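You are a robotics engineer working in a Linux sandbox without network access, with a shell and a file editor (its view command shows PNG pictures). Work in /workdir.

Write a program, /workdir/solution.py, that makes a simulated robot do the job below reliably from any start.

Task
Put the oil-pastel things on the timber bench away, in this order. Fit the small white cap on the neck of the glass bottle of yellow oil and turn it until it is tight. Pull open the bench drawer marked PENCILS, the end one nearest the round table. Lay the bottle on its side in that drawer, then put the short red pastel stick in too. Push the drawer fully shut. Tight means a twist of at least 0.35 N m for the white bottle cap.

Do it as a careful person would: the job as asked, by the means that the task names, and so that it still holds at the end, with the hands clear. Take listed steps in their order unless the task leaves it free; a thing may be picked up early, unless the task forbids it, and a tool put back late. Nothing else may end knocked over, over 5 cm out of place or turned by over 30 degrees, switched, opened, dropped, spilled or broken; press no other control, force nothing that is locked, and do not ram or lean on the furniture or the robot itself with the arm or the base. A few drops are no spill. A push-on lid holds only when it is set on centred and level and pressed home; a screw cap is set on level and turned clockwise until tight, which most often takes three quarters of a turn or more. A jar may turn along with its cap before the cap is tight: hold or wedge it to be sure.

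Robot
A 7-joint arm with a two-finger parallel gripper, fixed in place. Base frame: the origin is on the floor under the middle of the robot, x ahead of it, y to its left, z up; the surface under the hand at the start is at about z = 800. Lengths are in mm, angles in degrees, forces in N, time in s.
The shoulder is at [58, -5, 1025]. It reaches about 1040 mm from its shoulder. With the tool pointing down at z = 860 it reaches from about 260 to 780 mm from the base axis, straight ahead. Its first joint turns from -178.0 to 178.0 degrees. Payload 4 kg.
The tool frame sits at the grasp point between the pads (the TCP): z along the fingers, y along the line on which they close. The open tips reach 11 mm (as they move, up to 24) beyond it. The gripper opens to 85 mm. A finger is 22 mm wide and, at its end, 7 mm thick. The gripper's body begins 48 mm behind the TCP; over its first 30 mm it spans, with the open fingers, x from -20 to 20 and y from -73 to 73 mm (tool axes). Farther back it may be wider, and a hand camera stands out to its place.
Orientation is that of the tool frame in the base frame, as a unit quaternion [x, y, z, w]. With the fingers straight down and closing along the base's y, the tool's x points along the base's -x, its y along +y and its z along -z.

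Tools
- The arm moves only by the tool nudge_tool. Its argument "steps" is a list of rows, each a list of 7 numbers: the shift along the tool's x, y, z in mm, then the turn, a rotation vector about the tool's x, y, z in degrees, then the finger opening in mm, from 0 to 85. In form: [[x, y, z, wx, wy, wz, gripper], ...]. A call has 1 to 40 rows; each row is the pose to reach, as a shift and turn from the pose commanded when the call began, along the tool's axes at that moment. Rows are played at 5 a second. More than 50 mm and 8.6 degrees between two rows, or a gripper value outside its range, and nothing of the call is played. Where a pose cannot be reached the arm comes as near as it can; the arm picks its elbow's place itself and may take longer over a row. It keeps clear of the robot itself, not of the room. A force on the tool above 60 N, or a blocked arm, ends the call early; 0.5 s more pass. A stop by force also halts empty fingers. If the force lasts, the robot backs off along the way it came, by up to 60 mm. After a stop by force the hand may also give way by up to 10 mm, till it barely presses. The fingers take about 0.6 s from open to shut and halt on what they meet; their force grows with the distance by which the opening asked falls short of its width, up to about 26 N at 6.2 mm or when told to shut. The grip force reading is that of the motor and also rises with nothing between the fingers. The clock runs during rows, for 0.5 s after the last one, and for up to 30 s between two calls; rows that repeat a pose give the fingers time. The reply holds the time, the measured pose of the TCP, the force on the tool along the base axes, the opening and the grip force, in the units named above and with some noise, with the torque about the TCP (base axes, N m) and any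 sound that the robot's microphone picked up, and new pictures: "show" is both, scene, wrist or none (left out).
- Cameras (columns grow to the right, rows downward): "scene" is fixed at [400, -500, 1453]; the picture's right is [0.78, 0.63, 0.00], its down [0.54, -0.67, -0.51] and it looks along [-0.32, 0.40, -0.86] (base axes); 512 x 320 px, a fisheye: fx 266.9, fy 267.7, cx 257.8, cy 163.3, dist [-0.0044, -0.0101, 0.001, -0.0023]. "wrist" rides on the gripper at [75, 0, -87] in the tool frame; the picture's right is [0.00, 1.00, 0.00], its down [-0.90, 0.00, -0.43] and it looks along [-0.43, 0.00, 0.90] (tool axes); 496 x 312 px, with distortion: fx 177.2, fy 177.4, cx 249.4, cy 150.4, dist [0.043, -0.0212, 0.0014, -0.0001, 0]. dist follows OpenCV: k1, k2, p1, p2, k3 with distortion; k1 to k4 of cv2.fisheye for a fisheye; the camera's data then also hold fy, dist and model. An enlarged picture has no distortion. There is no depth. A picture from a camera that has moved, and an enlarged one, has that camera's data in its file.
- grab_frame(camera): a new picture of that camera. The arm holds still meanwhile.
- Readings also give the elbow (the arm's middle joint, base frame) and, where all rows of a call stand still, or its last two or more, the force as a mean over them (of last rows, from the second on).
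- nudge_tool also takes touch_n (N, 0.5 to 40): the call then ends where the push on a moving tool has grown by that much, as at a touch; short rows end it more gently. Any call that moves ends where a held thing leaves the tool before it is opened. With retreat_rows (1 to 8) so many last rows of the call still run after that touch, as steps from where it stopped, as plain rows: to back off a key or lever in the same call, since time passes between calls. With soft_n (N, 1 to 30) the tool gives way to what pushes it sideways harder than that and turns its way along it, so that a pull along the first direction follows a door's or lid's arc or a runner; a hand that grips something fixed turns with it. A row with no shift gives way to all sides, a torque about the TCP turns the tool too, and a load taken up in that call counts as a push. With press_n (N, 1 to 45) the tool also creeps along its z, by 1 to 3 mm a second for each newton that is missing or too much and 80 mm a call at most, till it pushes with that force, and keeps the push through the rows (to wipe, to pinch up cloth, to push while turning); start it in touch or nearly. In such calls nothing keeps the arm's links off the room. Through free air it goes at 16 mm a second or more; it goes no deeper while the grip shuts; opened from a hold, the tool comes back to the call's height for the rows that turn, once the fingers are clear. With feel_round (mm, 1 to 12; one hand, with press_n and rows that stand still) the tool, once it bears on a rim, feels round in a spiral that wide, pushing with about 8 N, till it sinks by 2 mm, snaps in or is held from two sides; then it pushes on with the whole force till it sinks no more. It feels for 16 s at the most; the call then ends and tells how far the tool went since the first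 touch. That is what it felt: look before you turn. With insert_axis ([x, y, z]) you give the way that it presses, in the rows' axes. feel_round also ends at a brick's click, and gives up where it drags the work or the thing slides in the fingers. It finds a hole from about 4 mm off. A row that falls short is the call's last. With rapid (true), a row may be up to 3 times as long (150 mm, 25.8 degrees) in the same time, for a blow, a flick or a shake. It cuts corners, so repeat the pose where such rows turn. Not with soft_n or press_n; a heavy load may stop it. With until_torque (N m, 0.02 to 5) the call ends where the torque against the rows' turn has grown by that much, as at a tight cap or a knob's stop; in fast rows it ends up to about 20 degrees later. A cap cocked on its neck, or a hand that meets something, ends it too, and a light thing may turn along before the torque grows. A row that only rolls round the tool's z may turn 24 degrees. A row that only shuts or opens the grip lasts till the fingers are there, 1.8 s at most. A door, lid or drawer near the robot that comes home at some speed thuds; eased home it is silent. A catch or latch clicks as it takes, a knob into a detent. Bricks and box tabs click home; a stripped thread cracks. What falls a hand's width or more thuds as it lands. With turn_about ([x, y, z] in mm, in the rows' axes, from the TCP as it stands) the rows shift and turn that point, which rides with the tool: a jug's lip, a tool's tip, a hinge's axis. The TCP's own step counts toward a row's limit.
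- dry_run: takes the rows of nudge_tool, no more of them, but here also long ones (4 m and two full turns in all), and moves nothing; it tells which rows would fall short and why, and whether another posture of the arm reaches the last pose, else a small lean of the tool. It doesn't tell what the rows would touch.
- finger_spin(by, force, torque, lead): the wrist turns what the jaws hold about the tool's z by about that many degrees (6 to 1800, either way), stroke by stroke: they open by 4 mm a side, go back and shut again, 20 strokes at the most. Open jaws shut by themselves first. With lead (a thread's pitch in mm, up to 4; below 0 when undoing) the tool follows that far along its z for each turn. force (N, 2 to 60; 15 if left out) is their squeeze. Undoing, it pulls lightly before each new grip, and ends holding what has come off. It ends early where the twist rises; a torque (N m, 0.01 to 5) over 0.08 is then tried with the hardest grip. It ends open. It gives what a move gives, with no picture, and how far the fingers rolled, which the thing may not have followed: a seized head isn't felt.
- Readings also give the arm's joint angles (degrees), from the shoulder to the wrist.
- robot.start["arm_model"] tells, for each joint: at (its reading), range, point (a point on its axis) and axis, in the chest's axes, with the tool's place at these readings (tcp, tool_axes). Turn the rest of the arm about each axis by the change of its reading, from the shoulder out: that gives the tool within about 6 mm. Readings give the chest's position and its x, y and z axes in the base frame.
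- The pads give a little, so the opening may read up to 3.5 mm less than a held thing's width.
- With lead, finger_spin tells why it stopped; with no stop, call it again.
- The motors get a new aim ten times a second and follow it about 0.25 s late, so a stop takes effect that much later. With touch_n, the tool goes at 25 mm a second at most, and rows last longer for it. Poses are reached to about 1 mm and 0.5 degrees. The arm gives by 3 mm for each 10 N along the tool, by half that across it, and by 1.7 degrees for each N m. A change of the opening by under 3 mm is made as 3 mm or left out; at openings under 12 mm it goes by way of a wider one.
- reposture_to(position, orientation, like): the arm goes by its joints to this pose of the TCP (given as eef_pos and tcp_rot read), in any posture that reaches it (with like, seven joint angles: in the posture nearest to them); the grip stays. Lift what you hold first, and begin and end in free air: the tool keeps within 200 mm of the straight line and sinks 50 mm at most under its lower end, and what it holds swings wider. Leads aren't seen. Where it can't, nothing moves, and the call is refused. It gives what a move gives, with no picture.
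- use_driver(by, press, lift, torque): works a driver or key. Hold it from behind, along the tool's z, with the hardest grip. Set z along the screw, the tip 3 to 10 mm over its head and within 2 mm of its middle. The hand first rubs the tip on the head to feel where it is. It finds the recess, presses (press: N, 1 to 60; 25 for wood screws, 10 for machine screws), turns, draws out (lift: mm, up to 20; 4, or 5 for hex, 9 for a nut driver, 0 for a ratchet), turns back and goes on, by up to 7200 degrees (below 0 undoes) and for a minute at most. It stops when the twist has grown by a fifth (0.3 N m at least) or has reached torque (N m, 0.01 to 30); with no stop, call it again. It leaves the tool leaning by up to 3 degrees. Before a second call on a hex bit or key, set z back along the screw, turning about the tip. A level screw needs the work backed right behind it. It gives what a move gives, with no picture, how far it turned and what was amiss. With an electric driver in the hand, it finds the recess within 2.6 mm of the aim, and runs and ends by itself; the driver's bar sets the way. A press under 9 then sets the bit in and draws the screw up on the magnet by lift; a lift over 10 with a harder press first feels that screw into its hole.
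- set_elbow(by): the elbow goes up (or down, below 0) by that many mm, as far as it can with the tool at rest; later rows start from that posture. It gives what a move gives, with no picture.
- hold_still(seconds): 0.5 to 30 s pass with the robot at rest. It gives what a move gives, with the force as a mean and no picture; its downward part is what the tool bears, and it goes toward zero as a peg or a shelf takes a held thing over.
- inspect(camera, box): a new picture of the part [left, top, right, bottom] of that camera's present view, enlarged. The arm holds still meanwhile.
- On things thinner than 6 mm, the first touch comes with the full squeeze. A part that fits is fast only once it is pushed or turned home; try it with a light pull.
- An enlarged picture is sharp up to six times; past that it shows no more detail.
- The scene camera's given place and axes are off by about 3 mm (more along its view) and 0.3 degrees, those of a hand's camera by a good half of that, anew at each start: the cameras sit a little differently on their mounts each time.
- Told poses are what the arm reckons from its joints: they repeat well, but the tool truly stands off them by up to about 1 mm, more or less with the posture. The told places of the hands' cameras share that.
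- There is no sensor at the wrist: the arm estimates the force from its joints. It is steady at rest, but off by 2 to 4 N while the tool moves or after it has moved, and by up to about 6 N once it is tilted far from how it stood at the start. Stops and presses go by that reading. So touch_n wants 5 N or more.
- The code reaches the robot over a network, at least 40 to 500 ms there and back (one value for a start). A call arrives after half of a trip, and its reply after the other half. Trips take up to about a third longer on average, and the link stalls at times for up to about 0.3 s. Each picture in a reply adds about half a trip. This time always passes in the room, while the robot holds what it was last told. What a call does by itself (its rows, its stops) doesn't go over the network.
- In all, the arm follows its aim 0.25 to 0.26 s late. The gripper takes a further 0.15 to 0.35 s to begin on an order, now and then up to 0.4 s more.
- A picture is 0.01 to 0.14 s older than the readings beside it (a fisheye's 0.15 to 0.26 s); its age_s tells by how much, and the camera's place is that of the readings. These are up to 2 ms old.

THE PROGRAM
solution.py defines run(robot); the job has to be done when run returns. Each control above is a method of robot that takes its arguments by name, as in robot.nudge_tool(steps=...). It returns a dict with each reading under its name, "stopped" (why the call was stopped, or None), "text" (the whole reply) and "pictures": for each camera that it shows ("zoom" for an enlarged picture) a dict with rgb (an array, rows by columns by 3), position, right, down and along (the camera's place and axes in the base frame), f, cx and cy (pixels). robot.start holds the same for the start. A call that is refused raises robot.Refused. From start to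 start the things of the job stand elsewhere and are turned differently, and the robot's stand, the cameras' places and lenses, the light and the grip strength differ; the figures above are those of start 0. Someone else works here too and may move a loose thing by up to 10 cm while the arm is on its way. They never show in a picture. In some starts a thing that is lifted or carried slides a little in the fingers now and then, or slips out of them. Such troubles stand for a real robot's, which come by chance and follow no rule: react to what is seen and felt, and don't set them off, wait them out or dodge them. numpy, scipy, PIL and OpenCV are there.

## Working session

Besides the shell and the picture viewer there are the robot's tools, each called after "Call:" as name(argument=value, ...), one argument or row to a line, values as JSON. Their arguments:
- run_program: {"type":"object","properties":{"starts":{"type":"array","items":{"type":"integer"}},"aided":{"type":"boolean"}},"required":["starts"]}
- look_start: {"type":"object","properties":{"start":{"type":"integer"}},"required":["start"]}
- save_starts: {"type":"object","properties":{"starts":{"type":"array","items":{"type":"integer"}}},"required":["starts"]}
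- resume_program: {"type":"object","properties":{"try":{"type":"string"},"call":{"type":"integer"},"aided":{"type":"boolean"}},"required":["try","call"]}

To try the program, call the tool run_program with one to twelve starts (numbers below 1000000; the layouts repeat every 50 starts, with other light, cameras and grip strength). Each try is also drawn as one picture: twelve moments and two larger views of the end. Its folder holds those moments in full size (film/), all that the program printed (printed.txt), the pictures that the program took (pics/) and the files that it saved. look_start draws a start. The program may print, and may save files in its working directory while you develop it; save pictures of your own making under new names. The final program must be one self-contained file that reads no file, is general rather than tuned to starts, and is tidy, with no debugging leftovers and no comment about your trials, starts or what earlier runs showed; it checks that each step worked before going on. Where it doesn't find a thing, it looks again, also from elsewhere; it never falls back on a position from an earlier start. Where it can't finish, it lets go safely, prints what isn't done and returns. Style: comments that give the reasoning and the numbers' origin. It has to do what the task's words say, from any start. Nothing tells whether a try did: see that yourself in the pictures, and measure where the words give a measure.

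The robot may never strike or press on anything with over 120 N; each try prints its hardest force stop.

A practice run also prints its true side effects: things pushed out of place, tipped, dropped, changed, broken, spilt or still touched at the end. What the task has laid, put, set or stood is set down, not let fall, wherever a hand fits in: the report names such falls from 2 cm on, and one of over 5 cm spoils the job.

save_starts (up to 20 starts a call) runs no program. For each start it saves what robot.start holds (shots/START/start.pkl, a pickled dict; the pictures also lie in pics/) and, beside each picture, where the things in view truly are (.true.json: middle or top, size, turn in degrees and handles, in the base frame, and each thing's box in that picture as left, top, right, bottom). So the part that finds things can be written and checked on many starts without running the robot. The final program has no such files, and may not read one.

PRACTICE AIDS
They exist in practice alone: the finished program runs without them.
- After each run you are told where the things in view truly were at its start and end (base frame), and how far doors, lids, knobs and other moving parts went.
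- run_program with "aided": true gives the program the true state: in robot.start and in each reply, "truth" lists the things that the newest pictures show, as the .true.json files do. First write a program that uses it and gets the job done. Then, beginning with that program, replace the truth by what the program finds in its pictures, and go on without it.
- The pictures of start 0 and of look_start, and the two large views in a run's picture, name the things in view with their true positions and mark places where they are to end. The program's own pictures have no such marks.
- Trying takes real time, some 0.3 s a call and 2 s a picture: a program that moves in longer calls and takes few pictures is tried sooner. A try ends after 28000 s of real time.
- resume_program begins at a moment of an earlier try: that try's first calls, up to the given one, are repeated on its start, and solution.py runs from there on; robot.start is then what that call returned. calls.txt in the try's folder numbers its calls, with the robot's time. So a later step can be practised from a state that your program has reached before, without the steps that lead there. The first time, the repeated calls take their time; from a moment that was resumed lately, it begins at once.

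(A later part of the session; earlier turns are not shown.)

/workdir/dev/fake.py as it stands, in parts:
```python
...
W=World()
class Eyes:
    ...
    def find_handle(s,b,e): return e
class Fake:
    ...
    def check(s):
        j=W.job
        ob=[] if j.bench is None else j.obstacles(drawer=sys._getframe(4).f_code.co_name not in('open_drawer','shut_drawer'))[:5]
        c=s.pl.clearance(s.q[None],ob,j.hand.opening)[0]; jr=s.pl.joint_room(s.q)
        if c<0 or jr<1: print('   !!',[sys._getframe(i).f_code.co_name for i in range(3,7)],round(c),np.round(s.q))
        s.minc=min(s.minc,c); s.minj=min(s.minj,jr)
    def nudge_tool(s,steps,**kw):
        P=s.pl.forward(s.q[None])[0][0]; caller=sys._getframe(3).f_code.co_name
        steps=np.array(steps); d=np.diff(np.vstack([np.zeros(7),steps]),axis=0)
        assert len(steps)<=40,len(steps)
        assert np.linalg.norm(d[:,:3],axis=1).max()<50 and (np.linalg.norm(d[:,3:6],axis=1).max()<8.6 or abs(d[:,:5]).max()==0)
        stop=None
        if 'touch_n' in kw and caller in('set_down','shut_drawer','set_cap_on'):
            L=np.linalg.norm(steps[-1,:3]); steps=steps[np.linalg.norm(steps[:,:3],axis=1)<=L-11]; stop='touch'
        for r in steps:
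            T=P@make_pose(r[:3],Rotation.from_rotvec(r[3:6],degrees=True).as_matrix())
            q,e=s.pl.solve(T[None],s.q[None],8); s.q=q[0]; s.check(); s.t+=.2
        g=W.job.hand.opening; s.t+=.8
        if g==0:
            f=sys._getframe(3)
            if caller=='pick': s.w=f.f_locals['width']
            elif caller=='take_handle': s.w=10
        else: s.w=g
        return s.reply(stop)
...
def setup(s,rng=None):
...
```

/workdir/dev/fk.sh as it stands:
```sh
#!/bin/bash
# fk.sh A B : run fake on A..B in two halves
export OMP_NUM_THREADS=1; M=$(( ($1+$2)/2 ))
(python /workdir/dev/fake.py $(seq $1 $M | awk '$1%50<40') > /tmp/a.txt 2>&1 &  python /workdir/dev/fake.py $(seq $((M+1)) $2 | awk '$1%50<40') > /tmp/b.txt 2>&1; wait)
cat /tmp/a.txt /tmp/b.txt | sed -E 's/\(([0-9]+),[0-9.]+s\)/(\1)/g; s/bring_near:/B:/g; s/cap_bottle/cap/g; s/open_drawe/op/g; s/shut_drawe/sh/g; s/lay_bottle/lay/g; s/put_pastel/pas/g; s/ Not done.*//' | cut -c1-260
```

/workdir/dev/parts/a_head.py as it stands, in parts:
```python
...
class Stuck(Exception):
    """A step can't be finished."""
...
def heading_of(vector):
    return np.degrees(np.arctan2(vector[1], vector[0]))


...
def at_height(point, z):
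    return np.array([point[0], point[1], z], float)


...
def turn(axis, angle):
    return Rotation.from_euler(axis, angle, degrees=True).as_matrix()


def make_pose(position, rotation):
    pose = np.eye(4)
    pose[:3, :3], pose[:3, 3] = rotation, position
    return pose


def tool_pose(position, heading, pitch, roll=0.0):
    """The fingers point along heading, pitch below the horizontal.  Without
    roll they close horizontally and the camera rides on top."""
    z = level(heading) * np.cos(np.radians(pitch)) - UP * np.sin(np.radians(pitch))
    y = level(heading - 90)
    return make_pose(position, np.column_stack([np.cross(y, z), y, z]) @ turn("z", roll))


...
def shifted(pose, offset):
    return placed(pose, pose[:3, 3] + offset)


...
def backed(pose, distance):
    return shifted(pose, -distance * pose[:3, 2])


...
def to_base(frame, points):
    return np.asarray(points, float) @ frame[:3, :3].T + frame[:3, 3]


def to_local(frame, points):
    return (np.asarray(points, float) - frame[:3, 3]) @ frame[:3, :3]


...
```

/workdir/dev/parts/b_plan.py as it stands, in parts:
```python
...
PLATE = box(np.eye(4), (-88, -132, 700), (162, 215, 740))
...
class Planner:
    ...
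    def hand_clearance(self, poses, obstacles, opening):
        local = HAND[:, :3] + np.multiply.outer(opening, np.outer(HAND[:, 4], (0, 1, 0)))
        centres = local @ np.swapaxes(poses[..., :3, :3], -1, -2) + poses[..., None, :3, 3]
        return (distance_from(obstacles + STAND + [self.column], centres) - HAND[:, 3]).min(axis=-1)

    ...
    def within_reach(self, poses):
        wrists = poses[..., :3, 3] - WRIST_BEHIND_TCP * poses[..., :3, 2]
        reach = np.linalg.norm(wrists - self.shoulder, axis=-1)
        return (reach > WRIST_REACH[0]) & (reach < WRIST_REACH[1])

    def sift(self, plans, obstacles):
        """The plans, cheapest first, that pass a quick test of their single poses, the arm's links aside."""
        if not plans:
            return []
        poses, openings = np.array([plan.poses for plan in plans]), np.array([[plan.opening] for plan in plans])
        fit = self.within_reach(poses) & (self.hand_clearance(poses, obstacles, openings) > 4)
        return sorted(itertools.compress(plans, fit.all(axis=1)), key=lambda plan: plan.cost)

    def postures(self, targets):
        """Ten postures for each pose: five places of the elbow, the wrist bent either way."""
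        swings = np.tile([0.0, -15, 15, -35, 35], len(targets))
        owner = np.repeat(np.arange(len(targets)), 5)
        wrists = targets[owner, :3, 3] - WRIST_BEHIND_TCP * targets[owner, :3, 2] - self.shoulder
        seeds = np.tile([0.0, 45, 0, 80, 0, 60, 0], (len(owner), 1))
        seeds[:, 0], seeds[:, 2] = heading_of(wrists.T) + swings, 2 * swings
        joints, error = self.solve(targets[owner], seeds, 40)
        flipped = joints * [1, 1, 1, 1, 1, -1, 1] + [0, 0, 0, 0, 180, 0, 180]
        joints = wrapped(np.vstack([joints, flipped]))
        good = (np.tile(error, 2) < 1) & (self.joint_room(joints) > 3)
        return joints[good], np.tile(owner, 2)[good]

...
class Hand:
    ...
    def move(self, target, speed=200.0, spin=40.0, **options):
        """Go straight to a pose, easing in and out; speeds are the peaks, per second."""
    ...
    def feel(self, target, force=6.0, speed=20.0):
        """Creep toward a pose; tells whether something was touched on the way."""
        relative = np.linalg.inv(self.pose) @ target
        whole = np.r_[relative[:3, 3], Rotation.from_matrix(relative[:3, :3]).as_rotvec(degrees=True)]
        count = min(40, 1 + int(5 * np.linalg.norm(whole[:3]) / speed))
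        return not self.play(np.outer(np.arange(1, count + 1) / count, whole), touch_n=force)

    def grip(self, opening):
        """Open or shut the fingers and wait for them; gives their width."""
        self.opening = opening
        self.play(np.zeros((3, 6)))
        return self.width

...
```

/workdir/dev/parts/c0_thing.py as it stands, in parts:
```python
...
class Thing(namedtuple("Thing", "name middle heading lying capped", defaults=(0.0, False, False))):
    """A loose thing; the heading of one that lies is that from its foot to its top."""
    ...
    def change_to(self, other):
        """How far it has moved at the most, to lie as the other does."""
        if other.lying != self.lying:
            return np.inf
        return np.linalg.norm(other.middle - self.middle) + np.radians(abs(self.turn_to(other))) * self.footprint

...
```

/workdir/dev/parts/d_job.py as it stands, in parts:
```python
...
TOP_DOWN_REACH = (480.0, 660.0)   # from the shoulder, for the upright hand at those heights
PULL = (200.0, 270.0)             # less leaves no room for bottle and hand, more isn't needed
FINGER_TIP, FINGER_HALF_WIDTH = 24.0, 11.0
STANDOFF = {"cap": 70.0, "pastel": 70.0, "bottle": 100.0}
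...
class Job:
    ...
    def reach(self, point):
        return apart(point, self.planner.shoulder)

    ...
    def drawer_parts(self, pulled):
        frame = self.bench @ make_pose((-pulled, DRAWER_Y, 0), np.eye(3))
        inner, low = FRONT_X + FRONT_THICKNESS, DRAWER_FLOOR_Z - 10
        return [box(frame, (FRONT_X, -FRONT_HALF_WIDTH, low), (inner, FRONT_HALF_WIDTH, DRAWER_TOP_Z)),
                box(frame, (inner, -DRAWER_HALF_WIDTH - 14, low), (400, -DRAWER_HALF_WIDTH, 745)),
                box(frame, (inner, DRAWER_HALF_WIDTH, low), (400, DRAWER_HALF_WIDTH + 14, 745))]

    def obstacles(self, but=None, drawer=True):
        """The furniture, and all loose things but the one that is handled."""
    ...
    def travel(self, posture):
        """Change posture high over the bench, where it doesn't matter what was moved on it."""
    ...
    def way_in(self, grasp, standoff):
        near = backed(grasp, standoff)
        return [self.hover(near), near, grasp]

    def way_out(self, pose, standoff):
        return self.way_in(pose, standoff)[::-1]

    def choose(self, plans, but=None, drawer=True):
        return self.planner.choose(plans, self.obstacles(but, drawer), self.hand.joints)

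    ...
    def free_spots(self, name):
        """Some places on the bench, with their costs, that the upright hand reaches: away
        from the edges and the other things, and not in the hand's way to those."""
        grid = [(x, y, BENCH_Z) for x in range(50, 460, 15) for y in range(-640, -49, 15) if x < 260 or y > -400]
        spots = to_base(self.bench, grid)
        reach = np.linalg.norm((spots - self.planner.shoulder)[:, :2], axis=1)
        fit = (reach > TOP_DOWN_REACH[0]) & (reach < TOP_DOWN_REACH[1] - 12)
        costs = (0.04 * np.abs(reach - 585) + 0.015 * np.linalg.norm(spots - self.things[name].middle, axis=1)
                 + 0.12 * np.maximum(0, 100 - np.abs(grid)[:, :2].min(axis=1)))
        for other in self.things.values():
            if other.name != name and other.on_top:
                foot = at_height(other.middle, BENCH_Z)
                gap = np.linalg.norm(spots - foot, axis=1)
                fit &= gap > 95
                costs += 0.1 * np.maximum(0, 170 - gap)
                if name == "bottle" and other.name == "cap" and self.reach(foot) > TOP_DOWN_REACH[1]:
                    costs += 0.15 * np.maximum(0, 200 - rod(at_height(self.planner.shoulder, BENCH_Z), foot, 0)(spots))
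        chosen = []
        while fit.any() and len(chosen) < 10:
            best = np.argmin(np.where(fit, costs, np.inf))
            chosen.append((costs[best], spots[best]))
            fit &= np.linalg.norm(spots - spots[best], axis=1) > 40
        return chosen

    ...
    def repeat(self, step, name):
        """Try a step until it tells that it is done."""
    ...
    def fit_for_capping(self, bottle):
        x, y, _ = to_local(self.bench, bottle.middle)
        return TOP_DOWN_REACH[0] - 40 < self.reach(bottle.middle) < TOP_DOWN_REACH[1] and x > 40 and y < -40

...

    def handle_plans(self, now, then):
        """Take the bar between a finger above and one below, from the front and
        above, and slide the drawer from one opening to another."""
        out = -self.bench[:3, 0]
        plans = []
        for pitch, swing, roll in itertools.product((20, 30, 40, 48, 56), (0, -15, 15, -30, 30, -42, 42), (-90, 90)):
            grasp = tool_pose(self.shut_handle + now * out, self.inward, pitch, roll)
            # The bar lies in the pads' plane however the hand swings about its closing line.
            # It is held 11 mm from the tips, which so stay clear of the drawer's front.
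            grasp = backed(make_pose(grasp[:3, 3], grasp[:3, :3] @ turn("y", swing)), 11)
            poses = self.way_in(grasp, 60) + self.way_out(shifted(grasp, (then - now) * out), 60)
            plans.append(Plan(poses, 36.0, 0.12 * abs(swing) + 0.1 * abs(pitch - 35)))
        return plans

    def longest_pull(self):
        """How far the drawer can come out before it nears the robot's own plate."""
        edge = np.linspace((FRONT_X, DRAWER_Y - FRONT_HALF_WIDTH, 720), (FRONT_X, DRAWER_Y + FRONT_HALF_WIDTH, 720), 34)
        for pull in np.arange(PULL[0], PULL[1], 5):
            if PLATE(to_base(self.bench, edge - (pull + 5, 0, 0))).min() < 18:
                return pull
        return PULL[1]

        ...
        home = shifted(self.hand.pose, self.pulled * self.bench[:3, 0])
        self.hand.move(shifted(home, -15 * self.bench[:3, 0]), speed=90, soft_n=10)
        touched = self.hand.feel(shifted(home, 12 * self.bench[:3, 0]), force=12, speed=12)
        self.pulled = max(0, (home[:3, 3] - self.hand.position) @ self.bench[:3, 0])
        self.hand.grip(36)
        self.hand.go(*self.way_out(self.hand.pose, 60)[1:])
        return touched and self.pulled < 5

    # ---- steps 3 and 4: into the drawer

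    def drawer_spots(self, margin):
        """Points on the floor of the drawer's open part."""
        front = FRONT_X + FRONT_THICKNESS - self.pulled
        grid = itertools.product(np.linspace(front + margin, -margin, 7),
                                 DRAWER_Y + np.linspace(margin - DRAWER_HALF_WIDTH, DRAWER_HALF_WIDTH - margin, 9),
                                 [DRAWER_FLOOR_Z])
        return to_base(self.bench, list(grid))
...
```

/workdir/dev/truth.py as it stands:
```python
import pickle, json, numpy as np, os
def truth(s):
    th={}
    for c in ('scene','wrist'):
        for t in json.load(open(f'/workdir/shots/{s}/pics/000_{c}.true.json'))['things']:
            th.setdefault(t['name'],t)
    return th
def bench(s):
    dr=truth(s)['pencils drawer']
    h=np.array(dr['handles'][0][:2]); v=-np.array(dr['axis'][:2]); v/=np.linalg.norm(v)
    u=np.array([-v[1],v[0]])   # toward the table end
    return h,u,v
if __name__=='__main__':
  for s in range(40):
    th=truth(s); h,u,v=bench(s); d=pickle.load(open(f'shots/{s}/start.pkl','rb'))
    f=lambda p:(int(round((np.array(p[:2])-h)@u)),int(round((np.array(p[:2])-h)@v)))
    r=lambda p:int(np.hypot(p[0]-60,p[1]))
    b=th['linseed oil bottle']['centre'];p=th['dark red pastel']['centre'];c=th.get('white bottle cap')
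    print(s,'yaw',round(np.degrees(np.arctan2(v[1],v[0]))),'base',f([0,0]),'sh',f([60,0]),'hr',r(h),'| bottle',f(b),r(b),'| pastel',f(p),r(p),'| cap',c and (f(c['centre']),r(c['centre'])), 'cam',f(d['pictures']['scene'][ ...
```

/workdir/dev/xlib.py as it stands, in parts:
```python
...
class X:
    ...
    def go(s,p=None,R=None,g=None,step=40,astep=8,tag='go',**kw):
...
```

```bash
cd /workdir; cat > /tmp/t.py <<'EOF'
import sys; sys.argv=['x']
exec(open('/workdir/dev/fake.py').read().split("if __name__")[0])
np.set_printoptions(precision=0,suppress=True,linewidth=200)
s=35; setup(s); r=Fake(pickle.load(open(f'/workdir/shots/{s}/start.pkl','rb')))
j=Job(r); j.bench=W.bench; j.shut_handle=to_base(j.bench,(HANDLE_X,DRAWER_Y,HANDLE_Z)); print(j.shut_handle,j.longest_pull(),j.inward)
pl=j.planner; ob=j.obstacles(drawer=False)
for pull in (200,260):
  for p in j.handle_plans(0,pull):
    P=np.array(p.poses); g=P[2]
    if g[2,1]>0: continue
    print(pull,round(np.degrees(np.arcsin(-g[2,2]))),round(heading_of(g[:3,2])-j.inward),pl.within_reach(P).astype(int),pl.hand_clearance(P,ob,36.), len(pl.postures(P[:1])[0]))
EOF
python /tmp/t.py
```

```text
[217. 525. 690.] 270.0 45.0
200 20 0 [1 1 1 1 1 1] [ 85.  66.  25. -17. -30. -30.] 10
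200 19 16 [0 1 1 1 1 0] [ 84.  24.  25. -62. -63. -63.] 0
200 19 -16 [1 1 1 1 1 1] [140.  79.  25.   9. -15.  18.] 8
200 17 32 [0 1 1 1 0 0] [137.  -1.  23. -34. -43.   7.] 0
200 17 -32 [1 1 1 1 1 1] [207.  71.  23.  45.  35.  59.] 8
200 15 44 [0 1 1 1 0 0] [156.  10.  20. -42. -45. -19.] 0
200 15 -44 [1 1 1 1 1 1] [209.  62.  20.  67.  66.  93.] 8
200 30 0 [1 1 1 1 1 1] [107.  72.  20.  -8. -18. -18.] 10
200 29 17 [1 1 1 0 0 0] [107.  70.  20. -44. -49. -49.] 10
200 29 -17 [1 1 1 1 1 1] [157.  70.  20.  19.  22.  22.] 10
200 26 34 [0 1 1 0 0 0] [155.  45.  18. -36. -19.  14.] 0
200 26 -34 [1 1 1 1 1 1] [215.  63.  18.  52.  56.  68.] 8
200 22 46 [1 1 1 0 0 0] [180.  45.  16. -33. -33.  12.] 8
200 22 -46 [1 1 1 1 1 1] [211.  54.  16.  75.  83. 101.] 8
200 40 0 [1 1 1 1 1 1] [137.  61.  15.   5. -11. -11.] 10
200 38 19 [1 1 1 0 0 0] [137.  59.  14. -19. -50. -50.] 10
200 38 -19 [1 1 1 1 1 1] [182.  59.  14.  42.  32.  32.] 10
200 34 37 [1 1 1 0 0 0] [181.  53.  13. -20.  -3.  28.] 10
200 34 -37 [1 1 1 1 1 1] [216.  53.  13.  70.  83.  83.] 8
200 29 50 [1 1 1 0 0 0] [211.  45.  11. -29. -14.  45.] 10
200 29 -50 [1 1 1 1 1 1] [213.  45.  11.  89. 105. 113.] 7
200 48 0 [1 1 1 1 1 1] [167.  51.  11.  22.  -3.  -3.] 9
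200 46 22 [1 1 1 0 0 1] [167.  49.  10.   5. -28. -28.] 8
200 46 -22 [1 1 1 1 1 1] [207.  49.  10.  64.  44.  44.] 9
200 40 41 [1 1 1 0 0 0] [206.  44.   9.  -5.   9.  43.] 7
200 40 -41 [1 1 1 1 1 1] [217.  44.   9.  85.  98.  98.] 7
200 34 53 [1 1 1 0 0 0] [214.  37.   7. -25.  -9.  74.] 7
200 34 -53 [1 1 1 1 1 1] [214.  37.   7. 103. 125. 125.] 6
200 56 0 [1 1 1 1 1 1] [202.  40.   7.  46.  19.  19.] 9
200 53 26 [1 1 1 0 0 1] [201.  39.   6.  33.   3.   3.] 8
200 53 -26 [1 1 1 1 1 1] [221.  39.   6.  78.  62.  62.] 9
200 46 46 [1 1 1 0 0 0] [218.  34.   5.   9.  20.  61.] 10
200 46 -46 [1 1 1 1 1 1] [218.  34.   5. 100. 110. 110.] 8
200 38 58 [1 1 1 0 0 0] [215.  25.  -0. -15.  -0. 103.] 10
200 38 -58 [1 1 1 1 1 1] [215.  25.  -0. 117. 140. 140.] 7
260 20 0 [1 1 1 1 1 1] [ 85.  66.  25. -44. -35. -35.] 10
260 19 16 [0 1 1 1 1 0] [ 84.  24.  25. -62. -50. -50.] 0
260 19 -16 [1 1 1 1 1 1] [140.  79.  25. -28. -15. -15.] 8
260 17 32 [0 1 1 1 0 0] [137.  -1.  23. -45. -43. -19.] 0
260 17 -32 [1 1 1 1 1 1] [207.  71.  23.   4.   1.  31.] 8
260 15 44 [0 1 1 1 0 0] [156.  10.  20. -52. -68. -39.] 0
260 15 -44 [1 1 1 1 1 1] [209.  62.  20.  24.  37.  70.] 8
260 30 0 [1 1 1 1 1 1] [107.  72.  20. -25. -45. -45.] 10
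260 29 17 [1 1 1 1 0 0] [107.  70.  20. -58. -65. -65.] 10
260 29 -17 [1 1 1 1 1 1] [157.  70.  20. -10.  -7.  -7.] 10
260 26 34 [0 1 1 0 0 0] [155.  45.  18. -40. -35. -15.] 0
260 26 -34 [1 1 1 1 1 1] [215.  63.  18.  16.  27.  35.] 8
260 22 46 [1 1 1 0 0 0] [180.  45.  16. -37. -65. -13.] 8
260 22 -46 [1 1 1 1 1 1] [211.  54.  16.  34.  50.  73.] 8
260 40 0 [1 1 1 1 1 1] [137.  61.  15. -13. -41. -41.] 10
260 38 19 [1 1 1 0 0 0] [137.  59.  14. -65. -55. -55.] 10
260 38 -19 [1 1 1 1 1 1] [182.  59.  14.  10.   7.   7.] 10
260 34 37 [1 1 1 0 0 0] [181.  53.  13. -20. -27.  -6.] 10
260 34 -37 [1 1 1 1 1 1] [216.  53.  13.  34.  42.  42.] 8
260 29 50 [1 1 1 0 0 0] [211.  45.  11. -40. -53.  16.] 10
260 29 -50 [1 1 1 1 1 1] [213.  45.  11.  51.  72.  79.] 7
260 48 0 [1 1 1 1 1 1] [167.  51.  11. -10. -38. -38.] 9
260 46 22 [1 1 1 0 0 1] [167.  49.  10. -54. -57. -57.] 8
260 46 -22 [1 1 1 1 1 1] [207.  49.  10.  19.  17.  17.] 9
260 40 41 [1 1 1 0 0 0] [206.  44.   9.  -9. -10.   7.] 7
260 40 -41 [1 1 1 1 1 1] [217.  44.   9.  50.  52.  52.] 7
260 34 53 [1 1 1 0 0 0] [214.  37.   7. -28. -36.  41.] 7
260 34 -53 [1 1 1 1 1 1] [214.  37.   7.  66.  87.  87.] 6
260 56 0 [1 1 1 1 1 1] [202.  40.   7.   1. -16. -16.] 9
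260 53 26 [1 1 1 0 0 1] [201.  39.   6. -27. -48. -48.] 8
260 53 -26 [1 1 1 1 1 1] [221.  39.   6.  31.  24.  24.] 9
260 46 46 [1 1 1 0 0 0] [218.  34.   5.  -5.   5.  21.] 10
260 46 -46 [1 1 1 1 1 1] [218.  34.   5.  66.  66.  66.] 8
260 38 58 [1 1 1 0 0 0] [215.  25.  -0. -17. -13.  49.] 10
260 38 -58 [1 1 1 1 1 1] [215.  25.  -0.  81.  98.  98.] 7
```

```bash
cd /workdir; python - <<'EOF'
p='dev/parts/d_job.py'; s=open(p).read()
a=s.index('    def handle_plans'); b=s.index('    # ---- steps 3 and 4')
s=s[:a]+'''    def handle_choice(self, now, then):
        """A way to take the bar, between a finger above and one below it, and to
        slide the drawer from one opening to another."""
        out = -self.bench[:3, 0]
        grasps = []
        for pitch, swing, roll in itertools.product((20, 30, 40, 50, 60, 68), (0, -15, 15, -30, 30), (-90, 90)):
            grasp = tool_pose(self.shut_handle + now * out, self.inward, pitch, roll)
            # The bar lies in the pads' plane however the hand swings about its closing line.
            # It is held 11 mm from the tips, which so stay clear of the drawer's front.
            grasp = backed(make_pose(grasp[:3, 3], grasp[:3, :3] @ turn("y", swing)), 11)
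            grasps.append(Plan([grasp], HANDLE_OPENING, 0.12 * abs(swing) + 0.15 * abs(pitch - 35)))
        plans = [plan._replace(poses=self.way_in(plan.poses[0], 60)
                               + self.way_out(shifted(plan.poses[0], (then - now) * out), 60), note=then)
                 for plan in self.planner.sift(grasps, self.drawer_parts(now))]
        return self.choose(plans, drawer=False)

    def longest_pull(self):
        """How far the drawer can come out, clear of the robot's own plate, and be shut again."""
        edge = np.linspace((FRONT_X, DRAWER_Y - FRONT_HALF_WIDTH, 720), (FRONT_X, DRAWER_Y + FRONT_HALF_WIDTH, 720), 34)
        for pull in np.arange(PULL[1], PULL[0] - 1, -10):
            if PLATE(to_base(self.bench, edge - (pull, 0, 0))).min() > 18 and self.handle_choice(pull + 5, HALFWAY):
                return pull
        raise Stuck("there is no room to open the drawer")

    def take_handle(self, goal):
        """Grip the handle so as to slide the drawer to the goal or, where no one grip
        does for all the way, to halfway.  Gives that opening, or None if it didn't work."""
        choice = self.handle_choice(self.pulled, goal)
        if choice is None and abs(self.pulled - HALFWAY) > 30:
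            choice = self.handle_choice(self.pulled, HALFWAY)
        if choice is None:
            raise Stuck("the drawer's handle is out of reach")
        plan, posture = choice
        high, near, grasp = plan.poses[:3]
        self.travel(posture)
        self.hand.opening = HANDLE_OPENING
        self.hand.go(near)
        expected = self.shut_handle - self.pulled * self.bench[:3, 0]
        seen = self.eyes.find_handle(self.bench, expected)
        if seen is not None:
            grasp = shifted(grasp, seen - expected)
            self.hand.go(backed(grasp, 40))
            if not self.hand.feel(grasp, speed=25) and abs(self.hand.grip(0) - HANDLE_WIDTH) < 5:
                return plan.note
            self.hand.grip(HANDLE_OPENING)
        self.hand.go(near, high)
        return None

    def slide_drawer(self, goal):
        stop = self.take_handle(goal)
        if stop is None:
            return
        inward, begin = self.bench[:3, 0], self.hand.pose
        end = shifted(begin, (self.pulled - stop) * inward)
        if stop > 0:
            self.hand.move(end, speed=110, soft_n=10)
        else:
            # Eased home, until the stop is felt.
            self.hand.move(shifted(end, -15 * inward), speed=90, soft_n=10)
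            self.home = self.hand.feel(shifted(end, 12 * inward), force=12, speed=12)
        self.pulled = max(0, self.pulled + (begin[:3, 3] - self.hand.position) @ inward)
        self.hand.grip(HANDLE_OPENING)
        self.hand.go(*self.way_out(self.hand.pose, 60)[1:])

    def open_drawer(self):
        self.shut_handle = to_base(self.bench, (HANDLE_X, DRAWER_Y, HANDLE_Z))
        pull = self.longest_pull()
        self.slide_drawer(pull)
        return self.pulled > pull - 15

    def shut_drawer(self):
        self.slide_drawer(0.0)
        return self.pulled < 5

'''+s[b:]
s=s.replace("FINGER_TIP, FINGER_HALF","HALFWAY = 100.0                   # from here on the hand may stand steeply over the handle\nHANDLE_OPENING = 36.0\nFINGER_TIP, FINGER_HALF",1)
s=s.replace("PULL = (200.0, 270.0)","PULL = (190.0, 270.0)")
open(p,'w').write(s)
p='dev/fake.py'; s=open(p).read()
s=s.replace("not in('open_drawer','shut_drawer')","not in('slide_drawer','take_handle')").replace("'shut_drawer','set_cap_on'","'slide_drawer','set_cap_on'")
open(p,'w').write(s)
EOF
sed -i 's/s\/open_drawe\/op\/g/s\/handle_cho\/H\/g/' dev/fk.sh
OMP_NUM_THREADS=1 python dev/fake.py 35 23 28; dev/fk.sh 50 89
```

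```text
Stopped: the drawer's handle is out of reach. Not done: opening the drawer, laying the bottle in the drawer, putting the pastel in, shutting the drawer.
35 sim 151s calls 71 cpu 4 minc 14 minj 20  bring_near:bottle(810,0.6s)c10 cap_bottle(108,0.0s)=None bring_near:cap(276,0.7s)c16 cap_bottle(108,1.3s)c1 handle_cho(21,0.1s)c7 handle_cho(60,0.1s)=None handle_cho(60,0.1s)c3 handle_cho(21,0.1s)c7 handle_cho(54,0.1s)=None
23 sim 249s calls 122 cpu 7 minc 12 minj 9  bring_near:bottle(630,0.8s)c11 cap_bottle(108,0.0s)=None bring_near:cap(756,0.8s)c9 cap_bottle(108,1.4s)c1 handle_cho(49,0.2s)c2 handle_cho(58,0.2s)c1 lay_bottle(1215,1.4s)c10 put_pastel(4,0.1s)c8 handle_cho(49,0.1s)c1
28 sim 231s calls 106 cpu 7 minc 20 minj 12  bring_near:bottle(630,0.9s)c12 cap_bottle(108,1.3s)c0 handle_cho(31,0.3s)c4 handle_cho(46,0.2s)c3 lay_bottle(1229,0.9s)c9 put_pastel(152,1.2s)c7 handle_cho(31,0.2s)c6
50 sim 260s calls 120 cpu 9 minc 14 minj 10  B:bottle(330)c13 cap(108)=None B:cap(285)c33 cap(108)c1 H(50)c4 H(60)c1 lay(1256)c8 pas(164)c6 H(49)c1
51 sim 226s calls 107 cpu 8 minc 16 minj 16  B:bottle(450)c12 cap(108)c0 H(27)c4 H(60)c4 lay(1260)c5 pas(362)c3 H(27)c4
52 sim 215s calls 103 cpu 7 minc 17 minj 15  B:bottle(630)c11 cap(108)c0 H(40)c3 H(60)c4 lay(1256)c6 pas(360)c7 H(40)c4
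53 sim 215s calls 105 cpu 7 minc 17 minj 17  B:bottle(198)c36 cap(108)c0 H(42)c3 H(60)c4 lay(1279)c6 pas(362)c4 H(44)c4
54 sim 250s calls 118 cpu 10 minc 23 minj 15  B:bottle(930)c11 cap(108)=None B:cap(357)c22 cap(108)c0 H(44)c1 H(48)c4 lay(1236)c8 pas(148)c5 H(44)c4
55 sim 247s calls 119 cpu 8 minc 15 minj 15  B:bottle(270)c12 cap(108)=None B:cap(276)c16 cap(108)c1 H(36)c3 H(60)c1 lay(1256)c8 pas(164)c8 H(36)c3
56 sim 250s calls 119 cpu 9 minc 20 minj 15  B:bottle(990)c15 cap(108)=None B:cap(270)c15 cap(108)c0 H(40)c3 H(48)c3 lay(896)c9 pas(140)c6 H(40)c4
57 sim 251s calls 121 cpu 9 minc 15 minj 14  B:bottle(450)c18 cap(108)=None B:cap(135)c18 cap(108)c1 H(36)c3 H(60)c1 lay(1256)c5 pas(362)c4 H(36)c3
58 sim 242s calls 120 cpu 8 minc 5 minj 18  B:bottle(693)c12 cap(108)c0 H(24)c4 H(58)c6 lay(1257)c6 pas(362)=None B:pastel(120)c26 pas(362)c4 H(24)c6
59 sim 243s calls 117 cpu 8 minc 17 minj 15  B:bottle(450)c15 cap(108)=None B:cap(84)c24 cap(108)c1 H(38)c3 H(60)c4 lay(1259)c6 pas(362)c4 H(38)c4
60 sim 246s calls 118 cpu 9 minc 17 minj 13  B:bottle(810)c11 cap(108)c0 H(34)c3 H(60)c4 lay(1279)c6 pas(362)=None B:pastel(660)c17 pas(362)c4 H(34)c4
61 sim 247s calls 119 cpu 9 minc 8 minj 9  B:bottle(570)c12 cap(108)=None B:cap(756)c10 cap(108)c0 H(37)c6 H(60)c1 lay(1256)c5 pas(362)c3 H(37)c4
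62 sim 219s calls 104 cpu 7 minc 17 minj 13  B:bottle(360)c13 cap(108)c0 H(34)c3 H(60)c4 lay(1279)c6 pas(362)c5 H(34)c4
63 sim 246s calls 118 cpu 7 minc 12 minj 15  B:bottle(261)c13 cap(108)c1 H(8)c4 H(24)c4 lay(1357)c11 pas(6)=None B:pastel(270)c26 pas(6)c3 H(10)c4
64 sim 221s calls 102 cpu 6 minc 12 minj 19  B:bottle(180)c28 cap(108)c0 H(8)c4 H(24)c4 lay(1356)c12 pas(6)c8 H(10)c4
65 sim 225s calls 105 cpu 7 minc 24 minj 18  cap(108)c1 H(31)c3 H(60)c4 lay(966)c9 pas(158)=None B:pastel(1020)c19 pas(158)c5 H(31)c4
66 sim 222s calls 103 cpu 6 minc 17 minj 14  B:bottle(390)c14 cap(108)c0 H(24)c4 H(58)c6 lay(1257)c6 pas(362)c3 H(24)c6
67 sim 237s calls 116 cpu 8 minc 17 minj 10  B:bottle(810)c10 cap(108)=None B:cap(90)c22 cap(108)c1 H(60)c1 H(60)c1 lay(1256)c6 pas(362)c7 H(60)c3
68 sim 269s calls 133 cpu 9 minc 17 minj 16  B:bottle(486)c18 cap(108)=None B:cap(384)c11 cap(108)c1 H(28)c4 H(60)c6 lay(1272)c6 pas(362)=None B:pastel(306)c21 pas(362)c4 H(28)c6
69 sim 223s calls 103 cpu 8 minc 17 minj 19  B:bottle(810)c13 cap(108)c0 H(24)c4 H(60)c6 lay(1242)c6 pas(362)c4 H(24)c6
70 sim 298s calls 147 cpu 12 minc 20 minj 14  B:bottle(810)c10 cap(108)=None B:cap(0)=None B:bottle(990)c8 cap(108)=None B:cap(276)c14 cap(108)c1 H(46)c3 H(60)c1 lay(1256)c8 pas(158)=None B:pastel(1500)c15 pas(158)c5 H(46)c4
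71 sim 253s calls 119 cpu 8 minc 14 minj 10  B:bottle(990)c11 cap(108)=None B:cap(441)c12 cap(108)c1 H(50)c4 H(60)c1 lay(1240)c8 pas(158)c4 H(49)c1
72 sim 253s calls 119 cpu 9 minc 17 minj 12  B:bottle(168)c15 cap(108)c1 H(18)c4 H(34)c6 lay(1330)c5 pas(124)=None B:pastel(360)c27 pas(124)c6 H(20)c6
73 sim 243s calls 119 cpu 7 minc 14 minj 9  B:bottle(990)c8 cap(108)=None B:cap(588)c10 cap(108)c1 H(49)c2 H(58)c1 lay(1215)c12 pas(4)c5 H(49)c1
74 sim 245s calls 118 cpu 9 minc 8 minj 9  B:bottle(450)c13 cap(108)=None B:cap(840)c10 cap(108)c0 H(37)c6 H(60)c1 lay(1201)c8 pas(164)c5 H(37)c4
75 sim 272s calls 133 cpu 10 minc 17 minj 19  B:bottle(324)c23 cap(108)=None B:cap(174)c14 cap(108)c1 H(38)c3 H(60)c4 lay(1269)c6 pas(362)=None B:pastel(132)c29 pas(362)c5 H(38)c4
76 sim 237s calls 117 cpu 9 minc 17 minj 16  B:bottle(270)c15 cap(108)=None B:cap(390)c12 cap(108)c1 H(27)c4 H(60)c4 lay(1260)c6 pas(362)c4 H(27)c4
77 sim 236s calls 105 cpu 8 minc 24 minj 13  B:bottle(630)c13 cap(108)c0 H(40)c3 H(54)c4 lay(1237)c9 pas(150)c5 H(40)c4
78 sim 234s calls 106 cpu 8 minc 20 minj 12  B:bottle(810)c27 cap(108)c0 H(31)c4 H(46)c3 lay(1229)c8 pas(152)c6 H(31)c6
79 sim 243s calls 118 cpu 9 minc 17 minj 16  B:bottle(450)c13 cap(108)=None B:cap(672)c9 cap(108)c1 H(40)c3 H(60)c4 lay(1256)c6 pas(360)c5 H(40)c4
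80 sim 219s calls 104 cpu 7 minc 17 minj 15  B:bottle(630)c11 cap(108)c0 H(27)c4 H(60)c4 lay(1256)c6 pas(362)c4 H(27)c4
81 sim 245s calls 118 cpu 9 minc 17 minj 16  B:bottle(837)c13 cap(108)c1 H(26)c3 H(36)c3 lay(1314)c6 pas(134)=None B:pastel(570)c19 pas(134)c9 H(26)c3
82 sim 251s calls 117 cpu 8 minc 17 minj 11  B:bottle(810)c25 cap(108)=None B:cap(297)c19 cap(108)c0 H(45)c3 H(60)c4 lay(1206)c6 pas(362)c8 H(42)c4
83 sim 224s calls 104 cpu 7 minc 24 minj 15  B:bottle(990)c10 cap(108)c0 H(31)c3 H(60)c4 lay(1203)c9 pas(158)c8 H(31)c4
Stopped: capping the bottle kept going wrong.
84 sim 234s calls 138 cpu 7 minc 43 minj 19  B:bottle(135)c40 cap(108)=None B:cap(0)=None B:bottle(297)c37 cap(108)=None B:cap(0)=None B:bottle(297)c37 cap(108)=None B:cap(0)=None B:bottle(297)c37 cap(108)=None B:cap(0)=None B:bottle(297)c37 cap(108)=None B:ca
Stopped: the drawer's handle is out of reach.
85 sim 150s calls 72 cpu 4 minc 14 minj 18  cap(108)=None B:cap(294)=None B:bottle(990)c11 cap(108)=None B:cap(138)c17 cap(108)c1 H(21)c7 H(60)=None H(60)c3 H(21)c7 H(54)=None
86 sim 251s calls 121 cpu 9 minc 20 minj 16  B:bottle(810)c10 cap(108)=None B:cap(261)c31 cap(108)c1 H(27)c4 H(60)c4 lay(1215)c8 pas(164)c4 H(27)c4
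87 sim 217s calls 102 cpu 8 minc 17 minj 13  B:bottle(630)c11 cap(108)c0 H(36)c3 H(60)c4 lay(1202)c6 pas(362)c4 H(36)c4
88 sim 230s calls 105 cpu 7 minc 20 minj 15  cap(108)=None B:cap(120)c21 cap(108)c1 H(40)c3 H(48)c3 lay(1178)c7 pas(140)c7 H(40)c4
89 sim 219s calls 104 cpu 6 minc 22 minj 13  B:bottle(441)c16 cap(108)c5 H(18)c4 H(34)c6 lay(1267)c9 pas(48)c8 H(20)c6
```

```bash
cd /workdir; python - <<'EOF'
p='dev/parts/d_job.py'; s=open(p).read()
s=s.replace("fit = (reach > TOP_DOWN_REACH[0]) & (reach < TOP_DOWN_REACH[1] - 12)","fit = (reach > NEAREST_SPOT) & (reach < UPRIGHT_REACH[name] - 12)")
s=s.replace('''self.reach(foot) > TOP_DOWN_REACH[1]:
''','''self.reach(foot) > UPRIGHT_REACH["cap"]:
''')
s=s.replace("TOP_DOWN_REACH[0] - 40 < self.reach(bottle.middle) < TOP_DOWN_REACH[1]","NEAREST_SPOT - 40 < self.reach(bottle.middle) < UPRIGHT_REACH[\"bottle\"]")
import re
s=re.sub(r"TOP_DOWN_REACH = .*\n",'''NEAREST_SPOT = 480.0              # from the shoulder
UPRIGHT_REACH = {"bottle": 660.0, "cap": 700.0, "pastel": 700.0}      # with the hand upright over it
''',s)
s=s.replace('''            if PLATE(to_base(self.bench, edge - (pull, 0, 0))).min() > 18 and self.handle_choice(pull + 5, HALFWAY):''','''            if (PLATE(to_base(self.bench, edge - (pull, 0, 0))).min() > 18
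                    and self.handle_choice(HALFWAY, pull) and self.handle_choice(pull + 5, HALFWAY)):''')
open(p,'w').write(s)
p='dev/parts/b_plan.py'; s=open(p).read()
s=s.replace('''"""Ten postures for each pose: five places of the elbow, the wrist bent either way."""
        swings = np.tile([0.0, -15, 15, -35, 35], len(targets))
        owner = np.repeat(np.arange(len(targets)), 5)''','''"""Postures for each pose: seven places of the elbow, the wrist bent either way."""
        swings = np.tile([0.0, -15, 15, -32, 32, -50, 50], len(targets))
        owner = np.repeat(np.arange(len(targets)), 7)''')
open(p,'w').write(s)
EOF
OMP_NUM_THREADS=1 python dev/fake.py 35 84 85 70 21
cat > dev/parts/x_shim.py <<'EOF'


# ================= DEV: truth eyes
import pickle, sys, time
NAMES = {"bottle": "linseed oil bottle", "cap": "white bottle cap", "pastel": "dark red pastel"}
def _proj(pic, P):
    P = np.atleast_2d(P) - pic['position']
    x, y, z = P @ pic['right'], P @ pic['down'], P @ pic['along']
    a, b = x / z, y / z
    d = pic.get('dist')
    if d is not None:
        r2 = np.minimum(a * a + b * b, 3); k = 1 + d[0] * r2 + d[1] * r2 * r2
        a, b = a * k, b * k
    return np.column_stack([pic['cx'] + pic['f'] * a, pic['cy'] + pic.get('fy', pic['f']) * b]), z
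class Eyes:
    def __init__(s, robot):
        s.r = robot; s.T = {}; s.note(robot.start); s.n = 0
    def note(s, o):
        t = o.get('truth') or []
        if isinstance(t, dict): t = t.get('things', [])
        s.now = {k['name']: k for k in t}
        s.T.update(s.now)
    def keep(s, tag, pic, **kw):
        s.n += 1
        pic = dict(pic); pic['rgb'] = cv2.imencode('.png', pic['rgb'])[1]
        pickle.dump(dict(tag=tag, pic=pic, truth=dict(s.T), now=list(s.now), pose=JOB[0].hand.pose, width=JOB[0].hand.width, pulled=JOB[0].pulled,
                         capped=JOB[0].capped, **kw), open(f'v{s.n:03d}_{tag}.pkl', 'wb'))
    def view(s, tag='survey', **kw):
        o = s.r.grab_frame(camera='wrist'); s.note(o); s.pic = o['pictures']['wrist']; s.keep(tag, s.pic, **kw)
        return s.pic
    def zoom(s, tag, P, size, **kw):
        c, z = _proj(s.pic, P); c = c[0]; w = np.clip(s.pic['f'] * size / z[0], 83, 496); h = w * 312 / 496
        if z[0] < 0: return
        x0 = np.clip(c[0] - w / 2, 0, 496 - w); y0 = np.clip(c[1] - h / 2, 0, 312 - h)
        o = s.r.inspect(camera='wrist', box=[int(x0), int(y0), int(x0 + w), int(y0 + h)]); s.note(o); s.keep(tag, o['pictures']['zoom'], **kw)
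    def thing(s, name, capped):
        t = s.T.get(NAMES[name])
        if t is None: return None
        c = np.array(t['centre'], float)
        if name == 'pastel': return Thing(name, c, t['yaw'] + 90, True)
        if t['tilt'] > 20: print('TILTED', t)
        if name == 'bottle' and t['tilt'] > 60: return Thing(name, c, JOB[0].things['bottle'].heading if 'bottle' in JOB[0].things else 0, True, capped)
        if name == 'bottle': return Thing(name, at_height(c, 800 + (147 if capped else 143) / 2), capped=capped)
        return Thing(name, c)
    def find_bench(s, pics):
        dr = s.T.get('pencils drawer')
        if dr is None: return None
        h = np.array(dr['handles'][0][:2]); v = -np.array(dr['axis'][:2]); v /= np.linalg.norm(v); u = np.array([-v[1], v[0]])
        return make_pose([*(h + 25 * v + 280 * u), 0], np.array([[*v, 0], [*u, 0], [0, 0, 1]]).T)
    def search_bench(s, bench, names, capped, known):
        s.view('search'); out = {}; now = set(s.now)
        for n in sorted(names):
            if NAMES[n] in now:
                out[n] = s.thing(n, capped); s.zoom('far_' + n, out[n].middle, 300 if n == 'bottle' else 160)
        return out
    def find_near(s, thing, bench):
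        s.view('near_' + thing.name, expect=tuple(thing))
        if NAMES[thing.name] not in s.now: print('NOT IN VIEW', thing.name); return None
        t = s.thing(thing.name, thing.capped)
        if thing.change_to(t) > 4: print('MOVED', thing, '->', t)
        s.zoom('zoom_' + thing.name, t.middle, 300 if thing.name == 'bottle' else 150, expect=tuple(thing))
        return t
    def held_cap(s, pose):
        s.view('held'); t = s.T[NAMES['cap']]; s.zoom('heldzoom', np.array(t['centre']), 120)
        off = to_local(pose, t['centre']); print('held cap', off, t)
        return off
    def find_handle(s, bench, expected):
        s.view('handle', expect=expected); s.zoom('handlezoom', expected, 260, expect=expected)
        return np.array(s.T['pencils drawer']['handles'][0], float)
EOF
cat > dev/parts/y_log.py <<'EOF'


# ================= DEV: logging
import sys
JOB = [None]
class Log:
    def __init__(s, r): s.r = r; s.start = r.start; s.Refused = r.Refused; s.n = 0
    def __getattr__(s, name):
        def call(**kw):
            st = []; f = sys._getframe(1)
            while f and f.f_code.co_name not in ('repeat', 'run', '_run'): st.append(f.f_code.co_name); f = f.f_back
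            try: o = getattr(s.r, name)(**kw)
            except s.Refused as e: print('REFUSED', name, e); raise
            s.n += 1
            if 'eef_pos' in o:
                extra = [p for p in o['text'].split('\n') if p.split(':')[0] not in ('time', 'eef_pos', 'tcp_rot', 'force', 'moment', 'grip_width', 'grasp_force', 'joint angles', 'elbow', 'chest position', 'chest axes', "joints allow a turn about the tool's z of", 'truth')]
                print(s.n, f"t{o['time']:.0f}", '<'.join(x for x in st if x not in ('play', 'move', '<genexpr>')), 'p', o['eef_pos'], 'F', o['force'], 'M', o['moment'], 'w', o['grip_width'], o['grasp_force'], 'j', [round(j) for j in o['joint angles']], '|'.join(extra)[:400])
            return o
        return call
_Job = Job
class Job(_Job):
    def __init__(s, r): JOB[0] = s; _Job.__init__(s, r)
_run = run
def run(robot):
    np.set_printoptions(precision=1, suppress=True)
    _run(Log(robot))
    print('.' * 1500)
EOF
cat > dev/build.sh <<'EOF'
#!/bin/bash
cd /workdir/dev/parts
case $1 in
 aided) cat a_head.py b_plan.py c0_thing.py x_shim.py d_job.py y_log.py > /workdir/solution.py;;
 dev) cat a_head.py b_plan.py c0_thing.py c1_eyes.py d_job.py y_log.py z_keep.py > /workdir/solution.py;;
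 final) cat a_head.py b_plan.py c0_thing.py c1_eyes.py d_job.py > /workdir/solution.py;;
esac
python -m py_compile /workdir/solution.py; wc -l /workdir/solution.py
EOF
chmod +x dev/build.sh; dev/build.sh aided
```

```text
35 sim 307s calls 152 cpu 11 minc 4 minj 18  bring_near:bottle(810,0.8s)c10 cap_bottle(108,0.0s)=None bring_near:cap(345,0.9s)c13 cap_bottle(108,1.6s)c1 handle_cho(54,0.1s)c7 handle_cho(21,0.1s)c7 handle_cho(60,0.1s)=None handle_cho(60,0.1s)c3 handle_cho(54,0.1s)c7 handle_cho(21,0.1s)c7 handle_cho(54,0.1s)c7 lay_bottle(1259,1.1s)c8 put_pastel(164,0.0s)=None bring_near:pastel(780,1.2s)c21 put_pastel(164,1.6s)c5 handle_cho(25,0.0s)=None handle_cho(25,0.1s)c7 handle_cho(54,0.1s)c3
84 sim 268s calls 135 cpu 13 minc 16 minj 14  bring_near:bottle(135,1.1s)c40 cap_bottle(108,0.0s)=None bring_near:cap(132,0.8s)c23 cap_bottle(108,1.6s)c1 handle_cho(60,0.5s)c3 handle_cho(42,0.5s)c3 handle_cho(60,0.4s)c4 lay_bottle(1267,1.4s)c8 put_pastel(164,0.0s)=None bring_near:pastel(2310,1.5s)c16 put_pastel(164,2.0s)c4 handle_cho(44,0.4s)c4
85 sim 306s calls 152 cpu 12 minc 4 minj 18  cap_bottle(108,0.0s)=None bring_near:cap(378,0.9s)=None bring_near:bottle(990,0.7s)c11 cap_bottle(108,0.0s)=None bring_near:cap(207,0.8s)c13 cap_bottle(108,1.7s)c1 handle_cho(54,0.1s)c7 handle_cho(21,0.1s)c7 handle_cho(60,0.1s)=None handle_cho(60,0.1s)c3 handle_cho(54,0.1s)c7 handle_cho(21,0.1s)c7 handle_cho(54,0.1s)c7 lay_bottle(1259,1.1s)c8 put_pastel(164,0.0s)=None bring_near:pastel(660,1.0s)c20 put_pastel(164,1.5s)c5 handle_cho(25,0.0s)=None handle_cho(25,0.1s)c7 handle_cho(54,0.1s)c3
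70 sim 269s calls 132 cpu 14 minc 17 minj 14  bring_near:bottle(810,1.2s)c10 cap_bottle(108,0.0s)=None bring_near:cap(138,1.2s)c14 cap_bottle(108,1.8s)c1 handle_cho(56,0.5s)c3 handle_cho(46,0.4s)c3 handle_cho(60,0.4s)c1 lay_bottle(1202,1.4s)c6 put_pastel(362,0.0s)=None bring_near:pastel(1500,1.6s)c15 put_pastel(362,2.0s)c5 handle_cho(46,0.3s)c4
21 sim 274s calls 135 cpu 14 minc 14 minj 11  cap_bottle(108,0.0s)=None bring_near:cap(210,0.8s)=None bring_near:bottle(990,0.7s)c11 cap_bottle(108,0.0s)=None bring_near:cap(588,1.1s)c10 cap_bottle(108,1.8s)c1 handle_cho(58,0.3s)c4 handle_cho(50,0.2s)c2 handle_cho(60,0.2s)c1 lay_bottle(1240,1.5s)c8 put_pastel(158,0.0s)=None bring_near:pastel(990,1.8s)c19 put_pastel(158,2.0s)c4 handle_cho(49,0.1s)c1
1146 /workdir/solution.py
```

Call:
run_program(
  starts=[0],
  aided=true,
)

```text
start 0: the program ran to its end; ended at 149 s after 91 calls; force stops 0; side effects: none; picture: runs/011_start0/film.png
truly, at the start (base frame, mm): linseed oil bottle middle [735.0, 289.0, 871.0], turned -102.0 degrees; pencils drawer middle [647.0, 367.0, 670.0], slid to 0.0 (shut 0.0, open 340.0); dark red pastel middle [596.0, 151.0, 806.0], turned -102.0 degrees
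truly, at the end (base frame, mm): linseed oil bottle middle [626.0, 306.0, 871.0], turned 172.0 degrees; pencils drawer middle [647.0, 367.0, 670.0], slid to 0.0 (shut 0.0, open 340.0); dark red pastel middle [596.0, 151.0, 806.0], turned -102.0 degrees; white bottle cap middle [626.0, 306.0, 936.0], turned 17.0 degrees; raw linen canvas middle [825.0, 50.0, 809.0], turned -88.0 degrees; rags drawer middle [647.0, 22.0, 670.0], slid to 0.0 (shut 0.0, open 340.0)
truly, parts that move: pencils drawer slides from 0 (shut) to 340 (open) mm: 0 at the start, 0 to 0 on the way, 0 at the end; rags drawer slides from 0 (shut) to 340 (open) mm: 0 at the start, 0 to 0 on the way, 0 at the end
 [-4.0, 0.6, 36.7] M [-0.26, 0.63, 0.37] w 34.6 25.8 j [16, 56, -40, 46, 33, 85, 23] 
87 t141 twist<screw_cap<cap_bottle p [628.1, 307.0, 934.8] F [-2.7, -1.6, 37.3] M [-0.34, 0.4, 0.5] w 34.9 25.6 j [17, 55, -36, 47, 30, 84, 6] 
88 t143 twist<screw_cap<cap_bottle p [629.0, 307.3, 934.9] F [-1.2, 0.9, 38.0] M [-0.47, 0.28, 0.5] w 34.9 25.7 j [18, 54, -32, 47, 27, 82, -11] 
89 t145 twist<screw_cap<cap_bottle p [630.3, 306.3, 935.2] F [-1.7, -1.3, 38.1] M [-0.37, 0.01, 0.47] w 34.6 25.9 j [19, 53, -28, 48, 24, 81, -28] 
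90 t147 grip<cap_bottle p [630.2, 307.2, 935.9] F [-1.8, 0.5, -0.4] M [-0.16, -0.16, 0.1] w 65.2 0.0 j [19, 53, -28, 48, 24, 81, -27] mean force: [-1.76, 0.49, -0.29]
91 t149 go<cap_bottle p [626.7, 305.3, 987.2] F [-0.9, 1.9, -1.0] M [-0.31, -0.04, 0.02] w 65.2 0.2 j [21, 53, -27, 38, 22, 92, -26] 
Stopped: the arm didn't get where it was sent. Not done: capping the bottle, opening the drawer, laying the bottle in the drawer, putting the pastel in, shutting the drawer.
............................................................................................................................................................................................................................................................................................................................................................................................................................................................................................................................................................................................................................................................................................................................................................................................................................................................................................................................................................................................................................................................................................................................................................................................................................................................................................................................................................................................................................................................................................................................................................
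```

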